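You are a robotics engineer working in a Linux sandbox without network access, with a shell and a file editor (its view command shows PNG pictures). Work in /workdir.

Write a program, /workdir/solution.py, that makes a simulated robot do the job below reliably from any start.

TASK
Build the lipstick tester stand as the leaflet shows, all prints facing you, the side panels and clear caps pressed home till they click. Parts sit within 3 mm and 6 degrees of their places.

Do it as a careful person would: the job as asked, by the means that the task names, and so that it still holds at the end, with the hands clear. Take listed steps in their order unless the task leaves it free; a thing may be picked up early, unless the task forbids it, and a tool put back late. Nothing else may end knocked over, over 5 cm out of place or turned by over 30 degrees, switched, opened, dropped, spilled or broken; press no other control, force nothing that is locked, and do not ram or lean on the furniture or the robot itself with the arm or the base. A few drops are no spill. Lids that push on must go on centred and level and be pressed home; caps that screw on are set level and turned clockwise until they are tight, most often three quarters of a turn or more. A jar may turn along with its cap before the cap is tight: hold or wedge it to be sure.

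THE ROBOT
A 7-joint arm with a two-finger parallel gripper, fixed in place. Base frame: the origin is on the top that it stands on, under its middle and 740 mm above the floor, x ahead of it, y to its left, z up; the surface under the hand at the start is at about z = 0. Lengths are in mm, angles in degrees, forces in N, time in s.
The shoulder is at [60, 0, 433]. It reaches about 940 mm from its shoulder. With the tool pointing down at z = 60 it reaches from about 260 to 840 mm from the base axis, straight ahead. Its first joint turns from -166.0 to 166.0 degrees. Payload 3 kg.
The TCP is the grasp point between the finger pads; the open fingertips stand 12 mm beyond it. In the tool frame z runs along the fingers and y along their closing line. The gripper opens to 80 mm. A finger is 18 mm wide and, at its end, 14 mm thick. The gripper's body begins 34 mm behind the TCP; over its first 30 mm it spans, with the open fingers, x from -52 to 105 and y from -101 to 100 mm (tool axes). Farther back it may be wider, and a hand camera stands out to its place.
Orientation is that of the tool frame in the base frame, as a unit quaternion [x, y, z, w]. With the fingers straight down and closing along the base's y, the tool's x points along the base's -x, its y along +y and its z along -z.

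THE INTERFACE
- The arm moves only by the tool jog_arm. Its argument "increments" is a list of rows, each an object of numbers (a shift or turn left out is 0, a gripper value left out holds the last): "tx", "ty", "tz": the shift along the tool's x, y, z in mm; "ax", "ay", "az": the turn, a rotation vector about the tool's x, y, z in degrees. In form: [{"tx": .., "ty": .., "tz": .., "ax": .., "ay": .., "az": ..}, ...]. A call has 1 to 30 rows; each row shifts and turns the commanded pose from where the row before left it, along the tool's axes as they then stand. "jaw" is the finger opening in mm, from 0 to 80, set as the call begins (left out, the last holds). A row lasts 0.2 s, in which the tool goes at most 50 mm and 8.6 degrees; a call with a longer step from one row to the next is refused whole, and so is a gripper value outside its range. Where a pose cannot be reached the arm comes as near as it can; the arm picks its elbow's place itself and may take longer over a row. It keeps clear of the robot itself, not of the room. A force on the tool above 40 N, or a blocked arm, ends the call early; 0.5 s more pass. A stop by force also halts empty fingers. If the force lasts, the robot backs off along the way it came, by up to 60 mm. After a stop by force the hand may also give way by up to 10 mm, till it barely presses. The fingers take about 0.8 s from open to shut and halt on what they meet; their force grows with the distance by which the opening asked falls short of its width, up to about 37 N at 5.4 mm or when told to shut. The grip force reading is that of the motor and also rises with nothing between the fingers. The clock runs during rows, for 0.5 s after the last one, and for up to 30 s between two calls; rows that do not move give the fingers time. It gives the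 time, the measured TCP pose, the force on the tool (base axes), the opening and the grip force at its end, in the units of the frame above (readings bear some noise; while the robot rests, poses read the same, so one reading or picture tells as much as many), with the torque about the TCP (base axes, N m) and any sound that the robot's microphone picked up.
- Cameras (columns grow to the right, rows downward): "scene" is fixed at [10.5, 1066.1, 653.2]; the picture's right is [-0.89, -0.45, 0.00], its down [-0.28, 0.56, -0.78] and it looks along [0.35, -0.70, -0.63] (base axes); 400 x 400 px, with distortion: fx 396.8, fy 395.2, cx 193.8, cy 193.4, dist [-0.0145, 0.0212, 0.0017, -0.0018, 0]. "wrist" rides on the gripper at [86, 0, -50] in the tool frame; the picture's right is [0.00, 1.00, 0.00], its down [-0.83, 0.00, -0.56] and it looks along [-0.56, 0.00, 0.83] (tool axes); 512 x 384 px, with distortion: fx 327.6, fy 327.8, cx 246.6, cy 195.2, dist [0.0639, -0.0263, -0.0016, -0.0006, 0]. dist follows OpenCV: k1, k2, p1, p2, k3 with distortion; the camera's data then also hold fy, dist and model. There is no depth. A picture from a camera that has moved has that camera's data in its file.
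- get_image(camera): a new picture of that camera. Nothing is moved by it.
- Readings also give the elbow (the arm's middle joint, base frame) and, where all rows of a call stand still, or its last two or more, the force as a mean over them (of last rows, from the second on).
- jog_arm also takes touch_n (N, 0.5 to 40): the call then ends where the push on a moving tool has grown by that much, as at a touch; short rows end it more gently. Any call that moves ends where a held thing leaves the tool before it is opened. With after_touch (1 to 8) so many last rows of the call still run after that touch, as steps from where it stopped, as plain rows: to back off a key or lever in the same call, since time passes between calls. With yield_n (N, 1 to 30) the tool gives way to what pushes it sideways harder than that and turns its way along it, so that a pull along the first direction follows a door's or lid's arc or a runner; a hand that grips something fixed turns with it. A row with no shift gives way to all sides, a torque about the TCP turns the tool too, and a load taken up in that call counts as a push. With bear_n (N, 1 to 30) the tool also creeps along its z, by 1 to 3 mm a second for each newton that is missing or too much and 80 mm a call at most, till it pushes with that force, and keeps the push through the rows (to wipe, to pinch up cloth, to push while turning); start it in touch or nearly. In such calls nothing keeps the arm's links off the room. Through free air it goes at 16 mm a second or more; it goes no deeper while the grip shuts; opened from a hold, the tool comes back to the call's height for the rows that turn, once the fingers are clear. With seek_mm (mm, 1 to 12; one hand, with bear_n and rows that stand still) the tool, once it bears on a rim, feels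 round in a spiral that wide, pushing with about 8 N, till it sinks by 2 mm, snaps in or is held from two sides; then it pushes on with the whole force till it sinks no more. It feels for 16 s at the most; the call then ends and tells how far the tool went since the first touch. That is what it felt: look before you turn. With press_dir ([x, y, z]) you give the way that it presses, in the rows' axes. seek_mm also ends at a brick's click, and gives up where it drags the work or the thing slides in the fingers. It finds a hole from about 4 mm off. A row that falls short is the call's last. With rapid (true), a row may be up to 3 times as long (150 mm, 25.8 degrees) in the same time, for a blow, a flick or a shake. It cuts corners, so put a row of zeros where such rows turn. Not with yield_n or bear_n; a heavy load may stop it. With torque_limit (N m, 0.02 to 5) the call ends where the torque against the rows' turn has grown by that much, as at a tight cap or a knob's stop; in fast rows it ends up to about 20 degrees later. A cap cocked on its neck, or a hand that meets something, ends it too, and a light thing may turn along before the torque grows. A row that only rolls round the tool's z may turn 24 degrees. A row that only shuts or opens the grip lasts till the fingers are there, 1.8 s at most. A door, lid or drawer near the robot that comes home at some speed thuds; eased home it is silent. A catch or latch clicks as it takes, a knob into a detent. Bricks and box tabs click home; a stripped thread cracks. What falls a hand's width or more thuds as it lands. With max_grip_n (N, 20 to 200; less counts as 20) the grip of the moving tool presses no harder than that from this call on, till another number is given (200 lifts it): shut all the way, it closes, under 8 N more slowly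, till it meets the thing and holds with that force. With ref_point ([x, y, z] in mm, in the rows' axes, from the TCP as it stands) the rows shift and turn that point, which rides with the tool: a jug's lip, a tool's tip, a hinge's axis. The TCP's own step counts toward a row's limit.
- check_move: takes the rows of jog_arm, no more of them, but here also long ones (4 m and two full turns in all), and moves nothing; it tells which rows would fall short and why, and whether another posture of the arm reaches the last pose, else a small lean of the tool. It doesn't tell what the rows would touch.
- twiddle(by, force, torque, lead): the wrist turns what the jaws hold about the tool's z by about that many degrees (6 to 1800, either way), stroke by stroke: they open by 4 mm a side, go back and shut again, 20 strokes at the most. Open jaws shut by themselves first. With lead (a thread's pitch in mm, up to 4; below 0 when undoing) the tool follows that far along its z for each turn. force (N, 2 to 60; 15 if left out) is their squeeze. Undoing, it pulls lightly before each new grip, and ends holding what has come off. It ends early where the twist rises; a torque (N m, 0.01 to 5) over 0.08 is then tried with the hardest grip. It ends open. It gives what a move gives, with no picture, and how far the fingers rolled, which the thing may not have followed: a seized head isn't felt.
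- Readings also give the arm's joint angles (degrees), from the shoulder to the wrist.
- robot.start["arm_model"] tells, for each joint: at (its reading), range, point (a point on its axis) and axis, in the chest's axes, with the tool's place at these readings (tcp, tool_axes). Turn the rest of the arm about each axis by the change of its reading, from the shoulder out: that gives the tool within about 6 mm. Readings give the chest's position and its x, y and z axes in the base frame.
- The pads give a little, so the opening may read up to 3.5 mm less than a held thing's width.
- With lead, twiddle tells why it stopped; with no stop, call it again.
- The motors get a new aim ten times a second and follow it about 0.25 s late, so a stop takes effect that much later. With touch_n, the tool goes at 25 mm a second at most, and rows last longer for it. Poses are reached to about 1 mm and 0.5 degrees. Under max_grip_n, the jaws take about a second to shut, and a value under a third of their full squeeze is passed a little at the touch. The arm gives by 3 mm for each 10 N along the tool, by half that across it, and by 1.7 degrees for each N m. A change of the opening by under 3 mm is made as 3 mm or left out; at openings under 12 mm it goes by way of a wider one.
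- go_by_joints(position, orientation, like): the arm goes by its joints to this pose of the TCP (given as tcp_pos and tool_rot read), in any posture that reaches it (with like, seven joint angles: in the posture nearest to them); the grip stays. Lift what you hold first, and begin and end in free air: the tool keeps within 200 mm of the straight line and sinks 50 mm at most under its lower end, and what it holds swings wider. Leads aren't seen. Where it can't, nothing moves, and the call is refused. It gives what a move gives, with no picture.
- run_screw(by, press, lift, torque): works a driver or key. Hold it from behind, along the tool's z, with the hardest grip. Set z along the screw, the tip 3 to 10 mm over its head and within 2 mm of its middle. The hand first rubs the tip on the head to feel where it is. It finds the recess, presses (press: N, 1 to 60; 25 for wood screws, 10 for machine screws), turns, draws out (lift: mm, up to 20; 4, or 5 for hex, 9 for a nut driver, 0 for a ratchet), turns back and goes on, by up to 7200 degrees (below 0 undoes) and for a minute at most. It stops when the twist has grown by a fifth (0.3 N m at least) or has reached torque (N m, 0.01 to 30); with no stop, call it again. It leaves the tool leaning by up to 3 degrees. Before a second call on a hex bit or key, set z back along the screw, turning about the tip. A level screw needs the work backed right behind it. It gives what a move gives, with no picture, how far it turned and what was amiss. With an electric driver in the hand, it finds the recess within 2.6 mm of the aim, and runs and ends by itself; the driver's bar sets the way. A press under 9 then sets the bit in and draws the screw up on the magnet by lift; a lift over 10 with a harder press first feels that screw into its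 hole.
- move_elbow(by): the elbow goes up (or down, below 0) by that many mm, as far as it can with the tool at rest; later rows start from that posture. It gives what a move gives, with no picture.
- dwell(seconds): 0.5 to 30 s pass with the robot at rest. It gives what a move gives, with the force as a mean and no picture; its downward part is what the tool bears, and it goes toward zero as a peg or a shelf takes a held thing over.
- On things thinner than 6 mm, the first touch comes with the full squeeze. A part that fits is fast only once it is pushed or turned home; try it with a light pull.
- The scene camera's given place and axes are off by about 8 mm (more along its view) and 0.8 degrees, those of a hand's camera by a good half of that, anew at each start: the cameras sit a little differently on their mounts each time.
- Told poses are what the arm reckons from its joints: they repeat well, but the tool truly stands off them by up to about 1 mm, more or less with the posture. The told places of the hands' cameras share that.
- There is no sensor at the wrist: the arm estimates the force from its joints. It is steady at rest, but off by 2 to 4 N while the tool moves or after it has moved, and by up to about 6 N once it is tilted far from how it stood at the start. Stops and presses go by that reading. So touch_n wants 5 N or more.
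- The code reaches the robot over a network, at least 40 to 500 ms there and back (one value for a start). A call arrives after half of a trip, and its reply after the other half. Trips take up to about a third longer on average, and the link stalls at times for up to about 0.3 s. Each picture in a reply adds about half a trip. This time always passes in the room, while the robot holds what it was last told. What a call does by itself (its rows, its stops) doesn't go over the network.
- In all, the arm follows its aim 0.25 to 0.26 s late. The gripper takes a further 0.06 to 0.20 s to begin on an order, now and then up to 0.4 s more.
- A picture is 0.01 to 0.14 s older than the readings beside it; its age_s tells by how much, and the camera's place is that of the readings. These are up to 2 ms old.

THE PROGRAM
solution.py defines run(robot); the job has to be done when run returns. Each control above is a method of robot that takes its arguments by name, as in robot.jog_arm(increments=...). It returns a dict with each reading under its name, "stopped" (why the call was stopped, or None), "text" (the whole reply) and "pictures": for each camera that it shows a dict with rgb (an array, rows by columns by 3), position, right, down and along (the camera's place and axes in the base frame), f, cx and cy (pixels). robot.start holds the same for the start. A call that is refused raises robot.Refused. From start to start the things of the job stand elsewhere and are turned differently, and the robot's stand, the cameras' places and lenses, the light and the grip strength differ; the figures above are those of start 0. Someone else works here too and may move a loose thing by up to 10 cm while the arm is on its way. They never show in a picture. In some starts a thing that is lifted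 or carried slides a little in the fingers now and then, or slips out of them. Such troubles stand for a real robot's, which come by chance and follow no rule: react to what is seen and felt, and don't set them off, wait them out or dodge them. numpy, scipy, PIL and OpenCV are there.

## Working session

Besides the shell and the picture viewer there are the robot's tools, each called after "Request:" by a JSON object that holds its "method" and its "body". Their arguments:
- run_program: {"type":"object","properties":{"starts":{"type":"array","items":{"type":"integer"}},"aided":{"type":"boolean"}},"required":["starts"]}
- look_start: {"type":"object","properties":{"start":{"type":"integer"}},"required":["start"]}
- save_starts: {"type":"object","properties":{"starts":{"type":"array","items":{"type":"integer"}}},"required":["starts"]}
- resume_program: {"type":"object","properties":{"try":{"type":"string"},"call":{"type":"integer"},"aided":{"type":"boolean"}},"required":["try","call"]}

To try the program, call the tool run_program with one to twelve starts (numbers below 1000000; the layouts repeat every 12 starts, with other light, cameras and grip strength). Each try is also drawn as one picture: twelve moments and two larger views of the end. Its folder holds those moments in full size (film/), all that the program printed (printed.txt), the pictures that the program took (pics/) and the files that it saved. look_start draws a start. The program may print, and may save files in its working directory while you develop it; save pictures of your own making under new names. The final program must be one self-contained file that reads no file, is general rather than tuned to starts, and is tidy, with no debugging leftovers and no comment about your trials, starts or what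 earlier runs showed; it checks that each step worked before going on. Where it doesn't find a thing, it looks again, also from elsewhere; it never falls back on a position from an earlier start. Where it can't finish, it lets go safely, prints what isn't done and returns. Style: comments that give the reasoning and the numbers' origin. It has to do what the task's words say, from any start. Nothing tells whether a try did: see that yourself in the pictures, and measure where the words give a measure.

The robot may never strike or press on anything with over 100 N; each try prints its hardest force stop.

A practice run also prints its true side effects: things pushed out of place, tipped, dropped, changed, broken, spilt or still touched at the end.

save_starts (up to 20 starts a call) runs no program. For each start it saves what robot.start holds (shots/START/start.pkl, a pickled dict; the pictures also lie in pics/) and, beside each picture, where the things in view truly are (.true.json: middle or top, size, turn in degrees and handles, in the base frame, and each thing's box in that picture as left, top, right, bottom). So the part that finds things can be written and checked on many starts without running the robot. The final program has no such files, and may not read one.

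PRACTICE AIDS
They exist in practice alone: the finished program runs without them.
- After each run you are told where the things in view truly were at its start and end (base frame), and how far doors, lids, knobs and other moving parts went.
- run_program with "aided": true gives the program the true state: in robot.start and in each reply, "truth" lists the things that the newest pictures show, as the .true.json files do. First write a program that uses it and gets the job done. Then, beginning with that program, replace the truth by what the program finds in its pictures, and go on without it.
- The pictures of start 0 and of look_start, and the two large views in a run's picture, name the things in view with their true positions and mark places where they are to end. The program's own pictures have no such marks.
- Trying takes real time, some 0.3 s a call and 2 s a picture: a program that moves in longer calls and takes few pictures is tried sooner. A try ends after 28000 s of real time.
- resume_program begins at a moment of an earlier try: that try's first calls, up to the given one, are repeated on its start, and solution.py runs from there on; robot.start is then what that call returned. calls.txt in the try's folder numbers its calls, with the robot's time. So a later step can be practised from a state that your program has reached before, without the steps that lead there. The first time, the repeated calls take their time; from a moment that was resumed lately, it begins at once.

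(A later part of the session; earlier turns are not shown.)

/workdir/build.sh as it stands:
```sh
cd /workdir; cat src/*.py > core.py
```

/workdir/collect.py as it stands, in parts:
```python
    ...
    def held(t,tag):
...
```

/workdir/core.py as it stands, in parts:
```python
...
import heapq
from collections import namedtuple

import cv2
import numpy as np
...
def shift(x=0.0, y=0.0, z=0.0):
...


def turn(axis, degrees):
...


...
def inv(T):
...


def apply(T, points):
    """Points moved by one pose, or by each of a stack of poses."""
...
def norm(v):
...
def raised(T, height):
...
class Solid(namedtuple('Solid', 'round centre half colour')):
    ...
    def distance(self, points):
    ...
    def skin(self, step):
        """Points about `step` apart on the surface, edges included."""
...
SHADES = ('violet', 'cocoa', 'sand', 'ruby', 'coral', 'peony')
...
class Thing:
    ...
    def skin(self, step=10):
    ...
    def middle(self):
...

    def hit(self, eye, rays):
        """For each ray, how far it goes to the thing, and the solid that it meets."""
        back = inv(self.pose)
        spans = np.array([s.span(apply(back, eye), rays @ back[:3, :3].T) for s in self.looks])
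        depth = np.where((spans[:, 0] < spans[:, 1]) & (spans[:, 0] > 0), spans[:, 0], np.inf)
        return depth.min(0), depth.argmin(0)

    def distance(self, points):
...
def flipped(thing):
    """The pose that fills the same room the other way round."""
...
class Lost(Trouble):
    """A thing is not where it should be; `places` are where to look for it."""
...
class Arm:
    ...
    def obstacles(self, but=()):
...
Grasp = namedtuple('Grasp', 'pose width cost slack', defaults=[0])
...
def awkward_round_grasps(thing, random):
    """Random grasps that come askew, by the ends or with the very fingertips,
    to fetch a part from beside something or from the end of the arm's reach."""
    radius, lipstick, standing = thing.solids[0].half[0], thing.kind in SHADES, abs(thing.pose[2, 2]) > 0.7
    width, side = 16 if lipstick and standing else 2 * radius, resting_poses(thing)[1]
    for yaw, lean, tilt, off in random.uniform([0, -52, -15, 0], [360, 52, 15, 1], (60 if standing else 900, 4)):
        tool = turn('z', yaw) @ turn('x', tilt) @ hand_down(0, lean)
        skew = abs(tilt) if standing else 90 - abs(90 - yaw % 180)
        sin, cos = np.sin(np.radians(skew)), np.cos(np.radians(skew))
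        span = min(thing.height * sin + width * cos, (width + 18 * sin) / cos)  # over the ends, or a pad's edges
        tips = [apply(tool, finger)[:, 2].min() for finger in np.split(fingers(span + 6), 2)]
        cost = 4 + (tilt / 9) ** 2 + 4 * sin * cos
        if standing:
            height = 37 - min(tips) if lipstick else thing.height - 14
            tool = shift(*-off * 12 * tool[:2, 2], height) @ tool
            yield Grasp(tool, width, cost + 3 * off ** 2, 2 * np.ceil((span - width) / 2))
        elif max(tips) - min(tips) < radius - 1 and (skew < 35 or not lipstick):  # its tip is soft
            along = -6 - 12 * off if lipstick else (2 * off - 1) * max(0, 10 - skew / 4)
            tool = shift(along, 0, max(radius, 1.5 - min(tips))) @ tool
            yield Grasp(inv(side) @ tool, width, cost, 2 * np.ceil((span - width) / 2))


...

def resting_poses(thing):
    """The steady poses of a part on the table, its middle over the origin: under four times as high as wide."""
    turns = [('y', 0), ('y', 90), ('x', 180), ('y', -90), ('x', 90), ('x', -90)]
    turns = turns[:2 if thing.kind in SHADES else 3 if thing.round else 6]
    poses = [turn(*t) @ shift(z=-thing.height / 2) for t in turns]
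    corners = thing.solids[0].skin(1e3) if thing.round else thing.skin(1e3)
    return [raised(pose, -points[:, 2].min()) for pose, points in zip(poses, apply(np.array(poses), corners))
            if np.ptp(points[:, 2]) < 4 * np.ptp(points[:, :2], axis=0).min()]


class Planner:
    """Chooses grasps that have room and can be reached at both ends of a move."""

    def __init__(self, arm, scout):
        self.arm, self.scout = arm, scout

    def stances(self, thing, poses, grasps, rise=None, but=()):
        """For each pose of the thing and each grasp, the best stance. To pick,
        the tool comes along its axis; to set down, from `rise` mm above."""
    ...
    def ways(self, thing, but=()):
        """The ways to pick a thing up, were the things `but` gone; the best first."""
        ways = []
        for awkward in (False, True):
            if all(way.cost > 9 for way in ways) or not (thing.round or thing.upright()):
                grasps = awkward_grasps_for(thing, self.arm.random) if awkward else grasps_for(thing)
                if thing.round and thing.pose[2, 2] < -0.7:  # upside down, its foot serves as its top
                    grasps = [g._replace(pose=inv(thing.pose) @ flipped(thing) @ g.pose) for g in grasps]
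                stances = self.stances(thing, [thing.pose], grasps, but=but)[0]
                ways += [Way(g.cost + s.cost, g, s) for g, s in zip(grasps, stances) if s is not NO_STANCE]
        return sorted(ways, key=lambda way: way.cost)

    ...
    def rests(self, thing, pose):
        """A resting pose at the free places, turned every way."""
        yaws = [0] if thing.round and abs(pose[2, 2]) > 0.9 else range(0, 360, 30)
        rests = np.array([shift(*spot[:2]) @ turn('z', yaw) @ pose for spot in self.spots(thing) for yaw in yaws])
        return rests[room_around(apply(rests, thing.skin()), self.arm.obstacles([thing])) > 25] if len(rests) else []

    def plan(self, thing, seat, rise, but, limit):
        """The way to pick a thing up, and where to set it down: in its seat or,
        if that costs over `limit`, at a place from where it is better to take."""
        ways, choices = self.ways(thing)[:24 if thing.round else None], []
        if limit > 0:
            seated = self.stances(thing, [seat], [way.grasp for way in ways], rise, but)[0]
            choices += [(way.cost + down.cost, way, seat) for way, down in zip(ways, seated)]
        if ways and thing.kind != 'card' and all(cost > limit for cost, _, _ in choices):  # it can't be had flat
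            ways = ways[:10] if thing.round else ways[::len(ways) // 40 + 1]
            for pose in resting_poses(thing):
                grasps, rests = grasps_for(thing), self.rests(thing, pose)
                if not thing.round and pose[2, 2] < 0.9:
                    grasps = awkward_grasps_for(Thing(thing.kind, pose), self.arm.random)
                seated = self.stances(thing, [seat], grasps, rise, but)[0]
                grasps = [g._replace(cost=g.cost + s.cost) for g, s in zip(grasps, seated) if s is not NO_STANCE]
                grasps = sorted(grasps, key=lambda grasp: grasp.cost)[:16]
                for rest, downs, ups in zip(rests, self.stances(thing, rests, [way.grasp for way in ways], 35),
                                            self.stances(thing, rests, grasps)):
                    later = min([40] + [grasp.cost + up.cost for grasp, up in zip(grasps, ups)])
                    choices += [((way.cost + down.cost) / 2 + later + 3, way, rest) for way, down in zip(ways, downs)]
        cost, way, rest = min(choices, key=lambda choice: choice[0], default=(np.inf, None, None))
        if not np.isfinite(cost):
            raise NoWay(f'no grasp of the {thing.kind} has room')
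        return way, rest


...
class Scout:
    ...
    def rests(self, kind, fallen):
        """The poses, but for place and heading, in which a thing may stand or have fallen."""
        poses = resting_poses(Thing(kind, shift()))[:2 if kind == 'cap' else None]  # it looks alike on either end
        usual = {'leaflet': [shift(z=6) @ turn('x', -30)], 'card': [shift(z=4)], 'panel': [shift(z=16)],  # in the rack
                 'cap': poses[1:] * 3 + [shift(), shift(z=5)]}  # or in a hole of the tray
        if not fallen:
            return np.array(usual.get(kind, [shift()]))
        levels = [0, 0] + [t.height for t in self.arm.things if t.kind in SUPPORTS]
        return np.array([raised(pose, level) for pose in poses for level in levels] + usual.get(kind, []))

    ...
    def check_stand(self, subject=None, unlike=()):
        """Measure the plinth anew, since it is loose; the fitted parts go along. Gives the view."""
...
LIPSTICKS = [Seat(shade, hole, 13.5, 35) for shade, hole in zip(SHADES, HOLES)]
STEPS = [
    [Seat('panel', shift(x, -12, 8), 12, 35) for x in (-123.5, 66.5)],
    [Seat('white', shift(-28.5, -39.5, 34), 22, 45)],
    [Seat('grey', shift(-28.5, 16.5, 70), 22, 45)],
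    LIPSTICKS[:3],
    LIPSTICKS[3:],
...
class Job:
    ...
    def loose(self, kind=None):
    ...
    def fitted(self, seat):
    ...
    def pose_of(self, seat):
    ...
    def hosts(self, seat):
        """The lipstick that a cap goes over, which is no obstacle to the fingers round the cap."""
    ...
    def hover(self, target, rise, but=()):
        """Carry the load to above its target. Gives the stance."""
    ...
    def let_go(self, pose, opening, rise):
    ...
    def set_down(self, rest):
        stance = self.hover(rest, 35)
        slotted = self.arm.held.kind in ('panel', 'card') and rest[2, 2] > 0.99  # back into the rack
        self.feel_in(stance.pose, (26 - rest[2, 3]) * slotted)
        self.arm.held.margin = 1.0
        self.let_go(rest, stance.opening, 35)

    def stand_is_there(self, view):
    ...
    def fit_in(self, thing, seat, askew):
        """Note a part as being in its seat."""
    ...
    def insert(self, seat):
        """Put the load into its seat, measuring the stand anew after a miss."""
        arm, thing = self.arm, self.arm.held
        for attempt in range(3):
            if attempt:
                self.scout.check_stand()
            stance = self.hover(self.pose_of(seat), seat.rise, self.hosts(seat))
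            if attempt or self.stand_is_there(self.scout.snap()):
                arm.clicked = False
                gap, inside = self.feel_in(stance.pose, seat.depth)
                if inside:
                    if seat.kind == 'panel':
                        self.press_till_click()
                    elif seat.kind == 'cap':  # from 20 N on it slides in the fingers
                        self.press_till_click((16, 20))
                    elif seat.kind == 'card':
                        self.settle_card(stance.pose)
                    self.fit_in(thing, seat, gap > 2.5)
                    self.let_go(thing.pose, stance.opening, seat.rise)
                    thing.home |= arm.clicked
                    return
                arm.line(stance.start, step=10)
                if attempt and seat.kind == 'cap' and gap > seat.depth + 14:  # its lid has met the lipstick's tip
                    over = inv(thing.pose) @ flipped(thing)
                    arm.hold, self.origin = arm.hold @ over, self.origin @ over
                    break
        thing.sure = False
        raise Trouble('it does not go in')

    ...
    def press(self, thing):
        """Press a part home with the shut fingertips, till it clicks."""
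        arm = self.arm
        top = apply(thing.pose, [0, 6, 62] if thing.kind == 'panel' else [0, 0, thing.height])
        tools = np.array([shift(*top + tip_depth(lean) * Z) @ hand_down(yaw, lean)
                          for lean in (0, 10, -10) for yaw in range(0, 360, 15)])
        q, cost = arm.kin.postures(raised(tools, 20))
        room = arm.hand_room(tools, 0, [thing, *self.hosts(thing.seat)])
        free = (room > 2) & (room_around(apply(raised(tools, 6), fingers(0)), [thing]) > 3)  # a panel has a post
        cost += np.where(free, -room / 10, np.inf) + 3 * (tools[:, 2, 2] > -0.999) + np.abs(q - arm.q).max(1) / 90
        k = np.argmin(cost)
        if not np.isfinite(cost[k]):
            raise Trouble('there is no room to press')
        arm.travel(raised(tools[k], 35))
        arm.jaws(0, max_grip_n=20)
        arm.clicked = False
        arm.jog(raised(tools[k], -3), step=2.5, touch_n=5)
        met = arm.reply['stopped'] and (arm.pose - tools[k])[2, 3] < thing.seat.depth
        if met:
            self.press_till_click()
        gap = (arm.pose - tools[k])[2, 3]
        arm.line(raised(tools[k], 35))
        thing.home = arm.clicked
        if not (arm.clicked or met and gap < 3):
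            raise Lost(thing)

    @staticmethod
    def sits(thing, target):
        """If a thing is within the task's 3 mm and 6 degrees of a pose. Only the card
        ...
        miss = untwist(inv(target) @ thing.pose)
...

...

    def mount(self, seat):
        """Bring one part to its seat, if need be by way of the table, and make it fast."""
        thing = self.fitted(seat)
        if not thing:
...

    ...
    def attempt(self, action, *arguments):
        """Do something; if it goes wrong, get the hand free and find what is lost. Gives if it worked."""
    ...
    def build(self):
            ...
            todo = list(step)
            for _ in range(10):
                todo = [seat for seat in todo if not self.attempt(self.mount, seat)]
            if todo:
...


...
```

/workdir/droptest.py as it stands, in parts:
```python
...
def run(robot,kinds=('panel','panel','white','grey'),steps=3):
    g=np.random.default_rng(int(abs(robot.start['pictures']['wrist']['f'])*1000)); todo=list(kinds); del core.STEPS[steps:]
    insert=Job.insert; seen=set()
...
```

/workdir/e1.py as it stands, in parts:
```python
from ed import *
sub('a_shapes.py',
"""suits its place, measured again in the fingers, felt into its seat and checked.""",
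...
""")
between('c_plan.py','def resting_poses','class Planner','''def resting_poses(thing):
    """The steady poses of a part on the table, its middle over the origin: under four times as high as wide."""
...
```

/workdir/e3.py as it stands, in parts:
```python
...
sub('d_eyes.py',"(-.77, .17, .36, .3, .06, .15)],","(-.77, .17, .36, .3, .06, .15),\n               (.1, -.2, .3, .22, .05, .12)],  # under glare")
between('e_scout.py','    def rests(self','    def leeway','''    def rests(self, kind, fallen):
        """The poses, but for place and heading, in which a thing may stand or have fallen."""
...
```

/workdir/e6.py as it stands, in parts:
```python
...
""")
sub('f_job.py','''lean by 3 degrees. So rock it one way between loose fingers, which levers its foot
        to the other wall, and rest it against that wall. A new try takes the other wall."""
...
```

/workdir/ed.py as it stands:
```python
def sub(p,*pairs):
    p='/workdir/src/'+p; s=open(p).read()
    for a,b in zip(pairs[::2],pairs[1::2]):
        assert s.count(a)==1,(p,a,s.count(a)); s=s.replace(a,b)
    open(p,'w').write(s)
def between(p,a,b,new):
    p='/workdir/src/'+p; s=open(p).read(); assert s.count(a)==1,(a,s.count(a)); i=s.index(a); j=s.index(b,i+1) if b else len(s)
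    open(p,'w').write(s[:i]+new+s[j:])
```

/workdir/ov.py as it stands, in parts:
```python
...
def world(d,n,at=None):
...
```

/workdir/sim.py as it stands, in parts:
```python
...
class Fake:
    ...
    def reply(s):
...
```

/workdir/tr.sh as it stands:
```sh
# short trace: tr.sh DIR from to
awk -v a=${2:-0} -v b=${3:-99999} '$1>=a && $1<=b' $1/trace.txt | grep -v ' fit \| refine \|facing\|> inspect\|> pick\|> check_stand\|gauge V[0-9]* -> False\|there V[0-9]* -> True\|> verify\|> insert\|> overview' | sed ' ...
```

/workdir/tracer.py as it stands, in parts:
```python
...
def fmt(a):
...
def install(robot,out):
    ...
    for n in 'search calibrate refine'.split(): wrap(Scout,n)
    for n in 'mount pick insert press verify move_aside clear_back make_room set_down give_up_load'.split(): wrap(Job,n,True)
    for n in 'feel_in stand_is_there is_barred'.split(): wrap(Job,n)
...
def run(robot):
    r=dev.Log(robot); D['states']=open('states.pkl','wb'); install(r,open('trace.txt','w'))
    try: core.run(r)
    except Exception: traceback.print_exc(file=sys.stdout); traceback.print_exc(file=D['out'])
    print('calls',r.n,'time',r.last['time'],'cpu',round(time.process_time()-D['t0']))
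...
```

```bash
cd /workdir; for s in 70 65 319 350 257; do echo == $s; grep -A14 "! insert Lost" runs/053_start$s/trace.txt | grep "search cap\|! find_again\|! insert" | grep -v None | sed 's/\[V[^]]*\] arr//; s/  */ /g' | awk '{ if ($5=="insert") printf "\n"; printf "%s | ", substr($0,index($0,$4)) }' | sed 's/search cap True//g; s/! insert Lost the cap is not where it should be/LOST/g; s/-> //g' | cut -c1-230; echo; done
```

```text
== 70

LOST | 
LOST |  [cap(311.4 146.6 10.4 top>-37 t90) 0.36] |  [cap(346.5 119.9 11.6 top>143 t91) 0.37] |  [cap(311.6 146.2 11.0 top>-37 t89) 0.37] |  [cap(346.4 119.8 11.1 top>143 t90) 0.37] | 
LOST |  [cap(408.1 252.0 10.4 top>-58 t90) 0.34] |  [cap(431.0 214.7 10.0 top>121 t89) 0.35] |  [cap(431.4 214.9 10.9 top>122 t91) 0.35] |  [cap(408.3 252.1 10.5 top>-59 t90) 0.34] | 
LOST | 
LOST |  [cap(608.7 -95.5 10.3 top>37 t90) 0.49] | 

== 65

LOST | 
LOST |  [cap(217.9 388.3 10.4 top>-142 t90) 0.33] |  [cap(218.1 388.3 11.7 top>-142 t92) 0.34] |  [cap(183.6 361.3 10.8 top>38 t90) 0.34] |  [cap(218.1 388.2 11.9 top>-142 t92) 0.35] | 
LOST |  [cap(156.6 466.8 10.4 top>85 t90) 0.33] |  [cap(159.8 510.5 8.7 top>-95 t89) 0.34] |  [cap(156.2 466.8 9.8 top>85 t92) 0.34] |  [cap(156.2 466.8 10.0 top>85 t92) 0.34] | 
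LOST | 
LOST | 
LOST |  [cap(235.3 442.0 0.0 y-37.0) 0.34] |  [cap(230.3 440.9 1.5 y86.6 t7.3) 0.35] |  [cap(230.3 441.5 1.4 y-35.5 t7.2) 0.35] |  [cap(238.5 442.6 1.5 y-91.8 t4.5) 0.34] | 

== 319

LOST | 
LOST |  [cap(438.3 -114.6 10.3 top>-88 t90) 0.39] |  [cap(439.7 -158.4 10.5 top>92 t89) 0.41] |  [cap(438.3 -114.5 11.0 top>-88 t90) 0.39] |  [cap(438.3 -114.6 10.8 top>-88 t90) 0.39] | 
LOST |  [cap(516.3 -99.0 10.4 top>-60 t90) 0.41] | 
LOST | 
LOST | 
LOST |  [cap(504.6 -186.7 -0.0 y-140.1) 0.37] |  [cap(504.7 -186.9 45.3 y-22.7 t178.6) 0.40] |  [cap(504.7 -186.8 45.1 y133.3 t178.2) 0.40] |  [cap(504.4 -188.0 1.5 y-20.7) 0.40] | 
LOST |  [cap(533.1 -116.6 10.4 top>-142 t90) 0.33] |  [cap(533.1 -117.1 9.5 top>-143 t90) 0.34] |  [cap(498.1 -143.3 9.7 top>37 t90) 0.36] |  [cap(533.0 -116.7 10.0 top>-143 t90) 0.36] | 

== 350

LOST | 
LOST |  [cap(419.8 254.2 10.4 top>179 t90) 0.40] |  [cap(376.0 254.6 11.0 top>-1 t91) 0.38] |  [cap(375.9 254.4 11.8 top>-0 t93) 0.38] |  [cap(376.0 254.5 11.2 top>-0 t91) 0.38] | 
LOST |  [cap(432.4 386.4 10.3 top>-103 t90) 0.36] |  [cap(432.3 386.4 9.8 top>-103 t89) 0.37] |  [cap(422.5 343.6 10.7 top>77 t90) 0.36] |  [cap(422.5 343.8 10.7 top>77 t91) 0.36] | 
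LOST | 
LOST | 
LOST |  [cap(550.8 233.2 10.4 top>-56 t90) 0.47] | 

== 257

LOST | 
LOST |  [cap(153.6 271.3 10.4 top>60 t90) 0.39] |  [cap(175.7 308.9 9.7 top>-120 t89) 0.39] |  [cap(175.8 309.0 10.1 top>-121 t90) 0.39] |  [cap(153.6 271.1 10.3 top>60 t91) 0.38] | 
LOST |  [cap(78.4 369.6 10.4 top>-10 t90) 0.51] | 
LOST | 
LOST |  [cap(-93.3 451.7 6.8 y-37.7 t11.0) 0.42] | 
LOST |  [cap(291.2 383.3 10.3 top>10 t90) 0.38] |  [cap(291.0 383.3 10.0 top>10 t88) 0.41] |  [cap(291.1 383.3 9.8 top>10 t88) 0.40] |  [cap(334.2 390.8 12.1 top>-170 t93) 0.42] | 
```

```bash
cd /workdir; cat > /tmp/e.py <<'E'
from ed import *
between('c_plan.py','def resting_poses(thing):','class Planner:','''def grounded(thing, axis, degrees):
    """The pose of a part that is turned so, and touches the table with its middle over the origin."""
    pose = turn(axis, degrees) @ shift(z=-thing.height / 2)
    return raised(pose, -apply(pose, thing.solids[0].skin(1e3) if thing.round else thing.skin(1e3))[:, 2].min())


def resting_poses(thing):
    """The steady poses of a part, under four times as high as wide. A cap looks alike on either end."""
    turns = [('y', 0), ('y', 90), ('x', 180), ('y', -90), ('x', 90), ('x', -90)]
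    poses = [grounded(thing, *t) for t in turns[:3 if thing.kind == 'pot' else 2 if thing.round else 6]]
    sizes = np.ptp(apply(np.array(poses), thing.skin(1e3)), axis=1)
    return [pose for pose, size in zip(poses, sizes) if size[2] < 4 * size[:2].min()]


''')
sub('c_plan.py','''            for pose in resting_poses(thing):
''','''            # Near the table the hand can't turn a full 90 degrees, so what is upside down is let tip over.
            for pose in [grounded(thing, 'y', a) for a in (105, 120)] if thing.inverted() else resting_poses(thing):
''','if thing.round and thing.pose[2, 2] < -0.7:  # upside down, its foot serves as its top','if thing.inverted():  # its foot serves as its top',
'thing.round and abs(pose[2, 2]) > 0.9 else range','thing.round and abs(pose[2, 2]) > 0.9 else range',
'''            tool = shift(along, 0, max(radius, 1.5 - min(tips))) @ tool
            yield Grasp(inv(side) @ tool, width, cost, 2''','''            aside = 7 * (2 * off - 1) ** 3 * (skew > 78)
            tool = shift(along, aside, max(radius, 1.5 - min(tips))) @ tool
            yield Grasp(inv(side) @ tool, width, cost + abs(aside) / 2, 2''')
sub('a_shapes.py','''    def hit(self, eye, rays):''','''    def inverted(self):
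        return self.round and self.pose[2, 2] < -0.7

    def hit(self, eye, rays):''')
sub('e_scout.py',"[:2 if kind == 'cap' else None]  # it looks alike on either end","")
sub('f_job.py','''        self.arm.held.margin = 1.0
        self.let_go(rest, stance.opening, 35)
''','''        thing.margin = 1.0
        self.let_go(rest, stance.opening, 35)
        if thing.round and 0.1 < abs(rest[2, 2]) < 0.9:  # it tips over, and may roll
            raise Lost(thing)
''','''        stance = self.hover(rest, 35)
        slotted = self.arm.held.kind in''','''        thing, stance = self.arm.held, self.hover(rest, 35)
        slotted = thing.kind in''',
'''                if attempt and seat.kind == 'cap' and gap > seat.depth + 14:  # its lid has met the lipstick's tip
                    over = inv(thing.pose) @ flipped(thing)
                    arm.hold, self.origin = arm.hold @ over, self.origin @ over
                    break
''','''                if attempt and seat.kind == 'cap' and gap > 35:
                    if gap < 44:  # its lid meets the lipstick's tip at 41 mm; another cap would stop it at 46
                        over = inv(thing.pose) @ flipped(thing)
                        arm.hold, self.origin = arm.hold @ over, self.origin @ over
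                    break
''',
"met = arm.reply['stopped'] and (arm.pose - tools[k])[2, 3] < thing.seat.depth","met = arm.reply['stopped'] and -1.5 < (arm.pose - tools[k])[2, 3] < thing.seat.depth",
'''    @staticmethod
    def sits(''','''    def feel_for_cap(self, seat):
        """A clear cap that has fallen on to a lipstick is hard to see, but it stands 5 mm over the tip."""
        self.scout.check_stand()
        cap = Thing('cap', shift())
        self.fit_in(cap, seat, True)
        with suppress(Lost):
            self.press(cap)
            self.arm.things.append(cap)

    @staticmethod
    def sits(''',
'''    def mount(self, seat):
        """Bring one part to its seat, if need be by way of the table, and make it fast."""
''','''    def mount(self, seat, again):
        """Bring one part to its seat, if need be by way of the table, and make it fast."""
        if again and seat.kind == 'cap' and not self.fitted(seat):
            self.feel_for_cap(seat)
''','''            for _ in range(10):
                todo = [seat for seat in todo if not self.attempt(self.mount, seat)]''','''            for again in range(10):
                todo = [seat for seat in todo if not self.attempt(self.mount, seat, again)]''')
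sub('a_shapes.py','from collections import namedtuple\n','from collections import namedtuple\nfrom contextlib import suppress\n')
E
PYTHONPATH=. python /tmp/e.py; sh build.sh
cat > t53.py <<'E'
import ov,tracer,time
from core import *
from tracer import fmt
for k in('cap','pot','ruby','panel','white','card'): print(k,[fmt(p) for p in resting_poses(Thing(k,shift()))])
for d,n,at in(('runs/053_start392',755,(755,27)),('runs/053_start65',1079,(38,629)),('runs/053_start392',843,(720,213))):
    j,L,S=ov.world(d,n); t=min(j.loose('cap'),key=lambda t:norm(t.middle()[:2]-at)); seat=STEPS[5][1]
    for x in j.arm.things:
        if x.kind in SHADES: x.seat=LIPSTICKS[SHADES.index(x.kind)]
    print(fmt(t),apply(inv(j.scout.plinth.pose),t.middle()).round(),[(o.kind,o.distance(t.middle()).round()) for o in j.arm.obstacles([t]) if o.distance(t.middle())<110])
    t0=time.process_time()
    try: print(fmt(j.planner.plan(t,j.pose_of(seat),55,j.hosts(seat),9)),time.process_time()-t0)
    except NoWay as e: print(e)
E
python t53.py
```

```text
cap ['(0.0 0.0 0.0 y0.0)', '(-21.9 0.0 10.3 top>0 t90)']
pot ['(0.0 0.0 -0.3 y0.0)', '(-27.0 0.0 20.0 top>0 t90)', '(0.0 0.0 44.0 y0.0 t180.0)']
ruby ['(0.0 0.0 0.0 y0.0)', '(-36.0 0.0 10.3 top>0 t90)']
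panel ['(-42.0 0.0 3.0 top>0 t90)', '(42.0 0.0 3.0 top>180 t90)']
white ['(0.0 0.0 0.0 y0.0)', '(0.0 0.0 18.0 y0.0 t180.0)', '(0.0 9.0 17.0 top>-90 t90)', '(0.0 -9.0 17.0 top>90 t90)']
card ['(0.0 100.0 1.5 top>-90 t90)', '(0.0 -100.0 1.5 top>90 t90)']
cap(753.2 25.4 10.3 top>-139 t90) [-71. 153.  10.] [('plinth', np.float64(81.0)), ('leaflet', np.float64(7.0)), ('easel', np.float64(74.0))]
no grasp of the cap has room
cap(38.7 629.6 43.8 y0.0 t180.0) [-260. -390.   22.] []
[way(c0.2 grasp(0 -0 14 lean170 c0.2) yaw-90 tilt10  o33) (54.1 446.6 30.9 top>-90 t120)] 1.9306853140000002
cap(579.3 175.4 32.1 top>-115 t99) [-67. -68.  29.] [('plinth', np.float64(9.0)), ('panel', np.float64(54.0)), ('white', np.float64(13.0)), ('grey', np.float64(79.0)), ('peony', np.float64(87.0)), ('coral', np.float64(39.0)), ('ruby', np.float64(24.0)), ('violet', np.float64(88.0)), ('cocoa', np.float64(94.0))]
no grasp of the cap has room
```

```bash
cd /workdir; cat > /tmp/e.py <<'E'
from ed import *
sub('c_plan.py',"thing.solids[0].skin(1e3) if thing.round else thing.skin(1e3))[:, 2]","thing.skin(1e3))[:, 2]")
E
PYTHONPATH=. python /tmp/e.py; sh build.sh
python - <<'E'
s=open('/workdir/droptest.py').read()
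s=s.replace("int(abs(robot.start['pictures']['wrist']['f'])*1000)","int(abs(robot.start['pictures']['wrist']['f']*1000+robot.start['tcp_pos'][0]*10))")
open('/workdir/droptest.py','w').write(s)
s=open('/workdir/tracer.py').read()
s=s.replace("set_down give_up_load","set_down give_up_load feel_for_cap")
s=s.replace("    try: core.run(r)\n","    said=[]\n    def p(*a):\n        if not said or said[-1]!=a or 'Not' in a[0]:\n            if len(said)<14 or 'again' not in a[0]: print(r.n,*a)\n        said.append(a)\n    core.print=p\n    try: core.run(r)\n")
open('/workdir/tracer.py','w').write(s)
E
cat > solution.py <<'E'
import sys; sys.path.insert(0,'/workdir')
import droptest
def run(robot): droptest.run(robot,kinds=['cap']*4,steps=8)
E
```

```text
(no output)
```

Request:
{"method": "run_program", "body": {"starts": [397,349,304,205,306,286]}}

```text
start 397: the program ran to its end; ended at 1722 s after 1049 calls; force stops 0; side effects: none; picture: runs/054_start397/film.png
truly, at the start (base frame, mm): lipstick stand plinth middle [585.0, 46.0, 10.0], turned -135.0 degrees; white tier bar middle [383.0, 232.0, 9.0], turned -18.0 degrees; ruby tester lipstick middle [594.0, 228.0, 38.0], turned 79.0 degrees; coral tester lipstick middle [700.0, -1.0, 38.0], turned -9.0 degrees; peony tester lipstick middle [836.0, 217.0, 38.0], turned -93.0 degrees; grey tier bar middle [480.0, 121.0, 9.0], turned -135.0 degrees; violet tester lipstick middle [457.0, 391.0, 38.0], turned -144.0 degrees; cocoa tester lipstick middle [492.0, 296.0, 38.0], turned -35.0 degrees; sand tester lipstick middle [885.0, 266.0, 38.0], turned -69.0 degrees; header card middle [394.0, -154.0, 104.0], turned -136.0 degrees; applicator pot middle [316.0, 126.0, 27.0], turned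 99.0 degrees; stepped side panel middle [350.0, -49.0, 58.0], turned -136.0 degrees; stepped side panel middle [292.0, -104.0, 58.0], turned -136.0 degrees; clear lipstick cap middle [548.0, 260.0, 11.0], turned 43.0 degrees; clear lipstick cap middle [505.0, 451.0, 11.0], turned -152.0 degrees; clear lipstick cap middle [579.0, 435.0, 11.0], turned -147.0 degrees
truly, at the end (base frame, mm): lipstick stand plinth middle [588.0, 44.0, 10.0], turned -137.0 degrees; white tier bar middle [581.0, 92.0, 43.0], turned -136.0 degrees; ruby tester lipstick middle [620.0, 130.0, 76.0], turned 112.0 degrees; coral tester lipstick middle [581.0, 92.0, 76.0], turned 30.0 degrees; peony tester lipstick middle [541.0, 55.0, 76.0], turned -104.0 degrees; grey tier bar middle [619.0, 52.0, 79.0], turned -136.0 degrees; violet tester lipstick middle [659.0, 90.0, 112.0], turned -173.0 degrees; cocoa tester lipstick middle [620.0, 52.0, 112.0], turned -55.0 degrees; sand tester lipstick middle [580.0, 14.0, 112.0], turned -28.0 degrees; header card middle [650.0, 18.0, 106.0], turned -137.0 degrees; applicator pot middle [488.0, -14.0, 37.0], turned 31.0 degrees; stepped side panel middle [531.0, 7.0, 50.0], turned -137.0 degrees; stepped side panel middle [669.0, 137.0, 50.0], turned -137.0 degrees; clear lipstick cap middle [620.0, 52.0, 132.0], turned -137.0 degrees; clear lipstick cap middle [580.0, 14.0, 134.0], turned -50.0 degrees; clear lipstick cap middle [541.0, 55.0, 96.0], turned 164.0 degrees
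171 Looking again: the white is not where it should be.
DROP cap hover [664. 103. 188.]
428 Looking again: the cap is not where it should be.
DROP cap mid [566. 137. 193.]
DROP cap hover [587.  19. 195.]
DROP cap mid [676. 225. 169.]
847 Trying again: the cap is not to be seen.
889 Looking again: the cap is not where it should be.
963 Trying again: the cap is not to be seen.
1049 The stand is built.
calls 1049 time 1722.0 cpu 385
plinth (587.3 43.4 -0.0 y-136.6)

start 349: the program ran to its end; ended at 1538 s after 883 calls; force stops 0; side effects: none; picture: runs/054_start349/film.png
truly, at the start (base frame, mm): lipstick stand plinth middle [585.0, 46.0, 10.0], turned -135.0 degrees; white tier bar middle [383.0, 232.0, 9.0], turned -18.0 degrees; ruby tester lipstick middle [594.0, 228.0, 38.0], turned 79.0 degrees; coral tester lipstick middle [700.0, -1.0, 38.0], turned -9.0 degrees; peony tester lipstick middle [836.0, 217.0, 38.0], turned -93.0 degrees; grey tier bar middle [480.0, 121.0, 9.0], turned -135.0 degrees; violet tester lipstick middle [457.0, 391.0, 38.0], turned -144.0 degrees; cocoa tester lipstick middle [492.0, 296.0, 38.0], turned -35.0 degrees; sand tester lipstick middle [885.0, 266.0, 38.0], turned -69.0 degrees; header card middle [394.0, -154.0, 104.0], turned -136.0 degrees; applicator pot middle [316.0, 126.0, 27.0], turned 99.0 degrees; stepped side panel middle [350.0, -49.0, 58.0], turned -136.0 degrees; stepped side panel middle [292.0, -104.0, 58.0], turned -136.0 degrees; clear lipstick cap middle [548.0, 260.0, 11.0], turned 43.0 degrees; clear lipstick cap middle [505.0, 451.0, 11.0], turned -152.0 degrees; clear lipstick cap middle [579.0, 435.0, 11.0], turned -147.0 degrees
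truly, at the end (base frame, mm): lipstick stand plinth middle [585.0, 46.0, 10.0], turned -135.0 degrees; white tier bar middle [577.0, 95.0, 43.0], turned -135.0 degrees; ruby tester lipstick middle [617.0, 133.0, 76.0], turned 109.0 degrees; coral tester lipstick middle [578.0, 94.0, 76.0], turned 18.0 degrees; peony tester lipstick middle [539.0, 56.0, 76.0], turned -108.0 degrees; grey tier bar middle [617.0, 55.0, 79.0], turned -135.0 degrees; violet tester lipstick middle [656.0, 93.0, 112.0], turned 169.0 degrees; cocoa tester lipstick middle [617.0, 54.0, 112.0], turned -60.0 degrees; sand tester lipstick middle [579.0, 16.0, 112.0], turned 108.0 degrees; header card middle [648.0, 23.0, 106.0], turned -135.0 degrees; applicator pot middle [487.0, -14.0, 37.0], turned 179.0 degrees; stepped side panel middle [530.0, 8.0, 50.0], turned -135.0 degrees; stepped side panel middle [664.0, 142.0, 50.0], turned -135.0 degrees; clear lipstick cap middle [617.0, 133.0, 96.0], turned -176.0 degrees; clear lipstick cap middle [656.0, 93.0, 132.0], turned 6.0 degrees; clear lipstick cap middle [578.0, 94.0, 96.0], turned 149.0 degrees
DROP cap mid [577. 237. 121.]
395 Looking again: the cap is not where it should be.
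DROP cap hover [574.  11. 199.]
DROP cap mid [520. 505. 109.]
DROP cap mid [473. 241.  61.]
883 The stand is built.
calls 883 time 1537.6 cpu 332
plinth (584.4 45.8 -0.0 y-135.0)

start 304: the program ran to its end; ended at 1558 s after 929 calls; force stops 0; side effects: none; picture: runs/054_start304/film.png
truly, at the start (base frame, mm): lipstick stand plinth middle [578.0, 38.0, 10.0], turned -134.0 degrees; white tier bar middle [427.0, 191.0, 9.0], turned 50.0 degrees; ruby tester lipstick middle [776.0, 395.0, 38.0], turned 45.0 degrees; coral tester lipstick middle [904.0, 127.0, 38.0], turned -152.0 degrees; peony tester lipstick middle [835.0, 325.0, 38.0], turned -70.0 degrees; grey tier bar middle [319.0, 219.0, 9.0], turned 50.0 degrees; violet tester lipstick middle [387.0, 38.0, 38.0], turned 37.0 degrees; cocoa tester lipstick middle [525.0, 436.0, 38.0], turned -82.0 degrees; sand tester lipstick middle [436.0, 325.0, 38.0], turned 1.0 degrees; header card middle [437.0, -203.0, 104.0], turned -137.0 degrees; applicator pot middle [256.0, 36.0, 27.0], turned -1.0 degrees; stepped side panel middle [394.0, -97.0, 58.0], turned -137.0 degrees; stepped side panel middle [335.0, -152.0, 58.0], turned -137.0 degrees; clear lipstick cap middle [582.0, 463.0, 11.0], turned -26.0 degrees; clear lipstick cap middle [653.0, 447.0, 11.0], turned -137.0 degrees; clear lipstick cap middle [530.0, 201.0, 11.0], turned -143.0 degrees
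truly, at the end (base frame, mm): lipstick stand plinth middle [578.0, 38.0, 10.0], turned -134.0 degrees; white tier bar middle [569.0, 87.0, 43.0], turned -134.0 degrees; ruby tester lipstick middle [608.0, 127.0, 76.0], turned -35.0 degrees; coral tester lipstick middle [570.0, 88.0, 76.0], turned -152.0 degrees; peony tester lipstick middle [531.0, 48.0, 76.0], turned -116.0 degrees; grey tier bar middle [610.0, 48.0, 79.0], turned -134.0 degrees; violet tester lipstick middle [649.0, 87.0, 112.0], turned 43.0 degrees; cocoa tester lipstick middle [610.0, 48.0, 112.0], turned -147.0 degrees; sand tester lipstick middle [572.0, 8.0, 112.0], turned -56.0 degrees; header card middle [642.0, 16.0, 106.0], turned -134.0 degrees; applicator pot middle [481.0, -23.0, 37.0], turned -131.0 degrees; stepped side panel middle [523.0, -1.0, 50.0], turned -134.0 degrees; stepped side panel middle [655.0, 135.0, 50.0], turned -134.0 degrees; clear lipstick cap middle [610.0, 48.0, 132.0], turned 146.0 degrees; clear lipstick cap middle [570.0, 88.0, 96.0], turned 31.0 degrees; clear lipstick cap middle [649.0, 87.0, 132.0], turned 106.0 degrees
378 Looking again: the cap is not where it should be.
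DROP cap lift [488. 387.  83.]
DROP cap lift [542. 354.  82.]
DROP cap lift [433. 274.  56.]
DROP cap mid [601. 352.  92.]
929 The stand is built.
calls 929 time 1558.1 cpu 333
plinth (577.5 38.7 -0.0 y-134.2)

start 205: the program ran to its end; ended at 1696 s after 901 calls; force stops 1, the hardest at 40 N; side effects: none; picture: runs/054_start205/film.png
truly, at the start (base frame, mm): lipstick stand plinth middle [585.0, 46.0, 10.0], turned -135.0 degrees; white tier bar middle [383.0, 232.0, 9.0], turned -18.0 degrees; ruby tester lipstick middle [594.0, 228.0, 38.0], turned 79.0 degrees; coral tester lipstick middle [700.0, -1.0, 38.0], turned -9.0 degrees; peony tester lipstick middle [836.0, 217.0, 38.0], turned -93.0 degrees; grey tier bar middle [480.0, 121.0, 9.0], turned -135.0 degrees; violet tester lipstick middle [457.0, 391.0, 38.0], turned -144.0 degrees; cocoa tester lipstick middle [492.0, 296.0, 38.0], turned -35.0 degrees; sand tester lipstick middle [885.0, 266.0, 38.0], turned -69.0 degrees; header card middle [394.0, -154.0, 104.0], turned -136.0 degrees; applicator pot middle [316.0, 126.0, 27.0], turned 99.0 degrees; stepped side panel middle [350.0, -49.0, 58.0], turned -136.0 degrees; stepped side panel middle [292.0, -104.0, 58.0], turned -136.0 degrees; clear lipstick cap middle [548.0, 260.0, 11.0], turned 43.0 degrees; clear lipstick cap middle [505.0, 451.0, 11.0], turned -152.0 degrees; clear lipstick cap middle [579.0, 435.0, 11.0], turned -147.0 degrees
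truly, at the end (base frame, mm): lipstick stand plinth middle [583.0, 45.0, 10.0], turned -134.0 degrees; white tier bar middle [574.0, 94.0, 43.0], turned -134.0 degrees; ruby tester lipstick middle [613.0, 133.0, 76.0], turned 156.0 degrees; coral tester lipstick middle [575.0, 94.0, 76.0], turned -21.0 degrees; peony tester lipstick middle [537.0, 55.0, 76.0], turned -100.0 degrees; grey tier bar middle [615.0, 55.0, 79.0], turned -134.0 degrees; violet tester lipstick middle [653.0, 94.0, 112.0], turned 169.0 degrees; cocoa tester lipstick middle [615.0, 55.0, 112.0], turned -70.0 degrees; sand tester lipstick middle [577.0, 15.0, 112.0], turned 63.0 degrees; header card middle [646.0, 23.0, 106.0], turned -134.0 degrees; applicator pot middle [486.0, -16.0, 37.0], turned -61.0 degrees; stepped side panel middle [528.0, 6.0, 50.0], turned -134.0 degrees; stepped side panel middle [660.0, 142.0, 50.0], turned -134.0 degrees; clear lipstick cap middle [613.0, 133.0, 96.0], turned -121.0 degrees; clear lipstick cap middle [577.0, 15.0, 132.0], turned -41.0 degrees; clear lipstick cap middle [575.0, 94.0, 96.0], turned 94.0 degrees
DROP cap hover [657.  85. 196.]
392 Looking again: the cap is not where it should be.
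DROP cap mid [569. 113. 201.]
DROP cap hover [584.  11. 190.]
519 Trying again: the cap is not to be seen.
529 Looking again: the cap is not where it should be.
DROP cap mid [497. 183. 103.]
901 The stand is built.
calls 901 time 1695.8 cpu 321
plinth (582.7 45.3 -0.0 y-134.0)

start 306: the program ran to its end; ended at 1386 s after 818 calls; force stops 0; side effects: none; picture: runs/054_start306/film.png
truly, at the start (base frame, mm): lipstick stand plinth middle [500.0, 33.0, 10.0], turned -135.0 degrees; white tier bar middle [398.0, 180.0, 9.0], turned -139.0 degrees; ruby tester lipstick middle [248.0, 182.0, 38.0], turned -3.0 degrees; coral tester lipstick middle [680.0, 154.0, 38.0], turned 99.0 degrees; peony tester lipstick middle [851.0, 152.0, 38.0], turned 9.0 degrees; grey tier bar middle [421.0, 121.0, 9.0], turned 44.0 degrees; violet tester lipstick middle [803.0, 226.0, 38.0], turned 98.0 degrees; cocoa tester lipstick middle [727.0, 331.0, 38.0], turned -37.0 degrees; sand tester lipstick middle [744.0, 214.0, 38.0], turned -45.0 degrees; header card middle [325.0, -186.0, 104.0], turned -140.0 degrees; applicator pot middle [210.0, 53.0, 27.0], turned 3.0 degrees; stepped side panel middle [287.0, -78.0, 58.0], turned -140.0 degrees; stepped side panel middle [226.0, -130.0, 58.0], turned -140.0 degrees; clear lipstick cap middle [364.0, 347.0, 11.0], turned -21.0 degrees; clear lipstick cap middle [546.0, 488.0, 11.0], turned -132.0 degrees; clear lipstick cap middle [429.0, 430.0, 11.0], turned -56.0 degrees
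truly, at the end (base frame, mm): lipstick stand plinth middle [500.0, 33.0, 10.0], turned -135.0 degrees; white tier bar middle [491.0, 82.0, 43.0], turned -135.0 degrees; ruby tester lipstick middle [531.0, 121.0, 76.0], turned 55.0 degrees; coral tester lipstick middle [491.0, 82.0, 76.0], turned -152.0 degrees; peony tester lipstick middle [453.0, 43.0, 76.0], turned -1.0 degrees; grey tier bar middle [532.0, 42.0, 79.0], turned -135.0 degrees; violet tester lipstick middle [571.0, 81.0, 112.0], turned -86.0 degrees; cocoa tester lipstick middle [532.0, 42.0, 112.0], turned -132.0 degrees; sand tester lipstick middle [493.0, 3.0, 112.0], turned -123.0 degrees; header card middle [563.0, 10.0, 106.0], turned -135.0 degrees; applicator pot middle [402.0, -26.0, 37.0], turned -122.0 degrees; stepped side panel middle [444.0, -5.0, 50.0], turned -135.0 degrees; stepped side panel middle [578.0, 129.0, 50.0], turned -135.0 degrees; clear lipstick cap middle [532.0, 42.0, 132.0], turned 124.0 degrees; clear lipstick cap middle [491.0, 82.0, 96.0], turned 135.0 degrees; clear lipstick cap middle [531.0, 121.0, 96.0], turned 62.0 degrees
DROP cap mid [519. 172. 175.]
355 Looking again: the cap is not where it should be.
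DROP cap mid [412. 260.  89.]
DROP cap lift [433. 425.  78.]
DROP cap mid [456. 255. 114.]
792 Trying again: the card does not sit well.
818 The stand is built.
calls 818 time 1386.0 cpu 309
plinth (499.4 32.9 -0.0 y-135.0)

start 286: the program ran to its end; ended at 1634 s after 920 calls; force stops 0; side effects: none; picture: runs/054_start286/film.png
truly, at the start (base frame, mm): lipstick stand plinth middle [501.0, -29.0, 10.0], turned -137.0 degrees; white tier bar middle [233.0, 122.0, 9.0], turned -128.0 degrees; ruby tester lipstick middle [734.0, 120.0, 38.0], turned 172.0 degrees; coral tester lipstick middle [476.0, 179.0, 38.0], turned 65.0 degrees; peony tester lipstick middle [635.0, -49.0, 38.0], turned -54.0 degrees; grey tier bar middle [419.0, 49.0, 9.0], turned -133.0 degrees; violet tester lipstick middle [511.0, 211.0, 38.0], turned 90.0 degrees; cocoa tester lipstick middle [562.0, 351.0, 38.0], turned 93.0 degrees; sand tester lipstick middle [824.0, 88.0, 38.0], turned 85.0 degrees; header card middle [354.0, -259.0, 104.0], turned -126.0 degrees; applicator pot middle [254.0, -8.0, 27.0], turned -150.0 degrees; stepped side panel middle [291.0, -164.0, 58.0], turned -126.0 degrees; stepped side panel middle [244.0, -229.0, 58.0], turned -126.0 degrees; clear lipstick cap middle [688.0, 64.0, 11.0], turned -144.0 degrees; clear lipstick cap middle [644.0, 418.0, 11.0], turned -169.0 degrees; clear lipstick cap middle [372.0, 252.0, 11.0], turned 46.0 degrees
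truly, at the end (base frame, mm): lipstick stand plinth middle [500.0, -28.0, 10.0], turned -136.0 degrees; white tier bar middle [494.0, 21.0, 43.0], turned -136.0 degrees; ruby tester lipstick middle [533.0, 59.0, 76.0], turned -159.0 degrees; coral tester lipstick middle [494.0, 21.0, 76.0], turned -158.0 degrees; peony tester lipstick middle [454.0, -17.0, 76.0], turned -38.0 degrees; grey tier bar middle [533.0, -20.0, 79.0], turned -136.0 degrees; violet tester lipstick middle [573.0, 18.0, 112.0], turned 101.0 degrees; cocoa tester lipstick middle [533.0, -19.0, 112.0], turned 56.0 degrees; sand tester lipstick middle [494.0, -58.0, 112.0], turned -147.0 degrees; header card middle [563.0, -52.0, 106.0], turned -136.0 degrees; applicator pot middle [402.0, -86.0, 37.0], turned -147.0 degrees; stepped side panel middle [581.0, 67.0, 50.0], turned -136.0 degrees; stepped side panel middle [444.0, -65.0, 50.0], turned -136.0 degrees; clear lipstick cap middle [494.0, -58.0, 132.0], turned -62.0 degrees; clear lipstick cap middle [494.0, 21.0, 96.0], turned 135.0 degrees; clear lipstick cap middle [533.0, 59.0, 96.0], turned 74.0 degrees
DROP cap lift [380. 256.  86.]
390 Looking again: the cap is not where it should be.
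DROP cap mid [541. 139. 152.]
DROP cap hover [498. -60. 195.]
DROP cap mid [532. 158. 133.]
847 Looking again: the pot is not where it should be.
920 The stand is built.
calls 920 time 1633.6 cpu 343
plinth (501.0 -28.2 -0.0 y-136.1)
```

```bash
cd /workdir; sh tr.sh runs/054_start397 410 1000 150 | grep -v "search cap.*None\|> find_again\|! mount\|! insert\| plan \|> set_down" | sed 's/\[V[^]]*\] arr//' | head -90; grep -n "force on the tool\|fell short" runs/054_start205/calls.txt | grep -v "as much as" | head
```

```text
 458 766 192 search cap  True -> [cap(655.3 -350.9 10.4 top>136 t90) 0.28]
 458 766 193 search cap  True -> [cap(616.9 -314.8 15.5 top>-47 t74) 0.29]
 458 766 194 search cap  True -> [cap(620.7 -316.9 10.2 top>-48 t75) 0.29]
 458 766 195 > mount seat:cap(-28,16) 0
 477 802 202 feel_in (457.5 257.9 16.0 y-150.0 t160.0) 0.00 -> [-0.31 False]
 507 846 212 search cap  True -> [cap(533.5 164.6 10.4 top>-47 t90) 0.57]
 507 846 212 > mount seat:cap(26,16) 0
 546 908 225 search cap  True -> [cap(343.5 489.6 0.0 y176.9) 0.42]
 546 908 225 > mount seat:cap(-82,-40) 0
 577 957 235 search cap  True -> [cap(624.0 211.7 10.4 top>9 t90) 0.38]
 577 957 236 search cap  True -> [cap(667.2 218.5 10.8 top>-172 t89) 0.44]
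 577 957 236 search cap  True -> [cap(667.3 218.7 10.1 top>-172 t87) 0.44]
 577 957 237 search cap  True -> [cap(667.3 218.6 10.0 top>-172 t87) 0.45]
 577 957 237 > mount seat:cap(-28,-40) 0
 602 1005 248 feel_in (408.0 250.8 13.7 y-150.0 t180.0) 0.00 -> [-0.30 False]
 620 1036 254 feel_in (572.8 98.2 102.0 top>-45 t135) 21 -> [0.80 True]
 624 1043 254 > mount seat:cap(26,-40) 0
 652 1088 264 feel_in (450.3 378.1 16.0 y30.0 t160.0) 0.00 -> [-0.11 False]
 662 1102 267 ! inspect Lost the cap is not where it should be
 677 1123 271 search cap  True -> [cap(416.3 393.7 10.4 top>31 t90) 0.39]
 677 1123 272 search cap  True -> [cap(416.4 393.9 10.5 top>31 t89) 0.40]
 677 1123 272 search cap  True -> [cap(454.3 416.4 10.5 top>-150 t89) 0.41]
 677 1123 273 search cap  True -> [cap(416.5 393.9 9.9 top>31 t88) 0.41]
 677 1123 273 > mount seat:cap(-82,16) 1
 677 1123 273 > feel_for_cap seat:cap(-82,16)
 680 1128 273 > press cap(654.9 92.6 110.0 y-135.0)
 686 1141 274 > mount seat:cap(-28,16) 1
 686 1141 274 > feel_for_cap seat:cap(-28,16)
 688 1142 274 > press cap(616.5 54.1 110.0 y-135.0)
 692 1149 274 ! press Lost the cap is not where it should be
 726 1211 290 feel_in (619.5 48.9 138.0 top>120 t135) 21 -> [1.40 True]
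 730 1218 290 > mount seat:cap(26,16) 1
 730 1218 290 > feel_for_cap seat:cap(26,16)
 736 1228 293 > press cap(578.4 16.4 110.0 y-135.0)
 740 1237 293 > mount seat:cap(-82,-40) 1
 740 1237 293 > feel_for_cap seat:cap(-82,-40)
 742 1238 294 > press cap(615.0 132.7 74.0 y-134.9)
 748 1248 294 ! press Lost the cap is not where it should be
 774 1293 301 feel_in (619.3 137.0 102.0 top>-135 t130) 21 -> [0.80 True]
 778 1300 301 > mount seat:cap(26,-40) 1
 778 1300 301 > feel_for_cap seat:cap(26,-40)
 784 1310 305 > press cap(538.8 56.0 74.0 y-134.9)
 790 1324 306 ! press Lost the cap is not where it should be
 798 1335 308 ! inspect Lost the cap is not where it should be
 847 1407 331 ! find_again Trouble the cap is not to be seen
 847 1407 331 > mount seat:cap(26,-40) 2
 847 1407 331 > feel_for_cap seat:cap(26,-40)
 849 1413 331 > press cap(539.0 55.9 74.0 y-135.0)
 854 1421 331 ! press Lost the cap is not where it should be
 880 1467 342 feel_in (429.2 399.5 19.1 y-77.9 t170.9) 0.00 -> [-0.10 False]
 889 1478 344 ! inspect Lost the cap is not where it should be
 902 1495 348 search cap  True -> [cap(433.1 376.2 10.4 top>102 t90) 0.51]
 902 1495 348 > mount seat:cap(26,-40) 3
 902 1495 348 > feel_for_cap seat:cap(26,-40)
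 912 1511 350 search plinth  -> [plinth(545.4 7.8 -0.0 y-133.0) 0.09]
 916 1517 351 > press cap(541.9 53.8 74.0 y-136.5)
 922 1528 352 ! press Lost the cap is not where it should be
 922 1528 352 ! inspect Lost the cap is not where it should be
 963 1587 367 ! find_again Trouble the cap is not to be seen
 963 1587 367 > mount seat:cap(26,-40) 4
 963 1587 367 > feel_for_cap seat:cap(26,-40)
 965 1592 367 > press cap(541.8 54.2 74.0 y-136.5)
 970 1601 367 ! press Lost the cap is not where it should be
 992 1638 374 feel_in (536.6 57.5 102.0 top>-32 t130) 21 -> [1.30 True]
 996 1645 374 > clear_back 
 996 1645 374 > mount seat:pot(112,-26) 0
```

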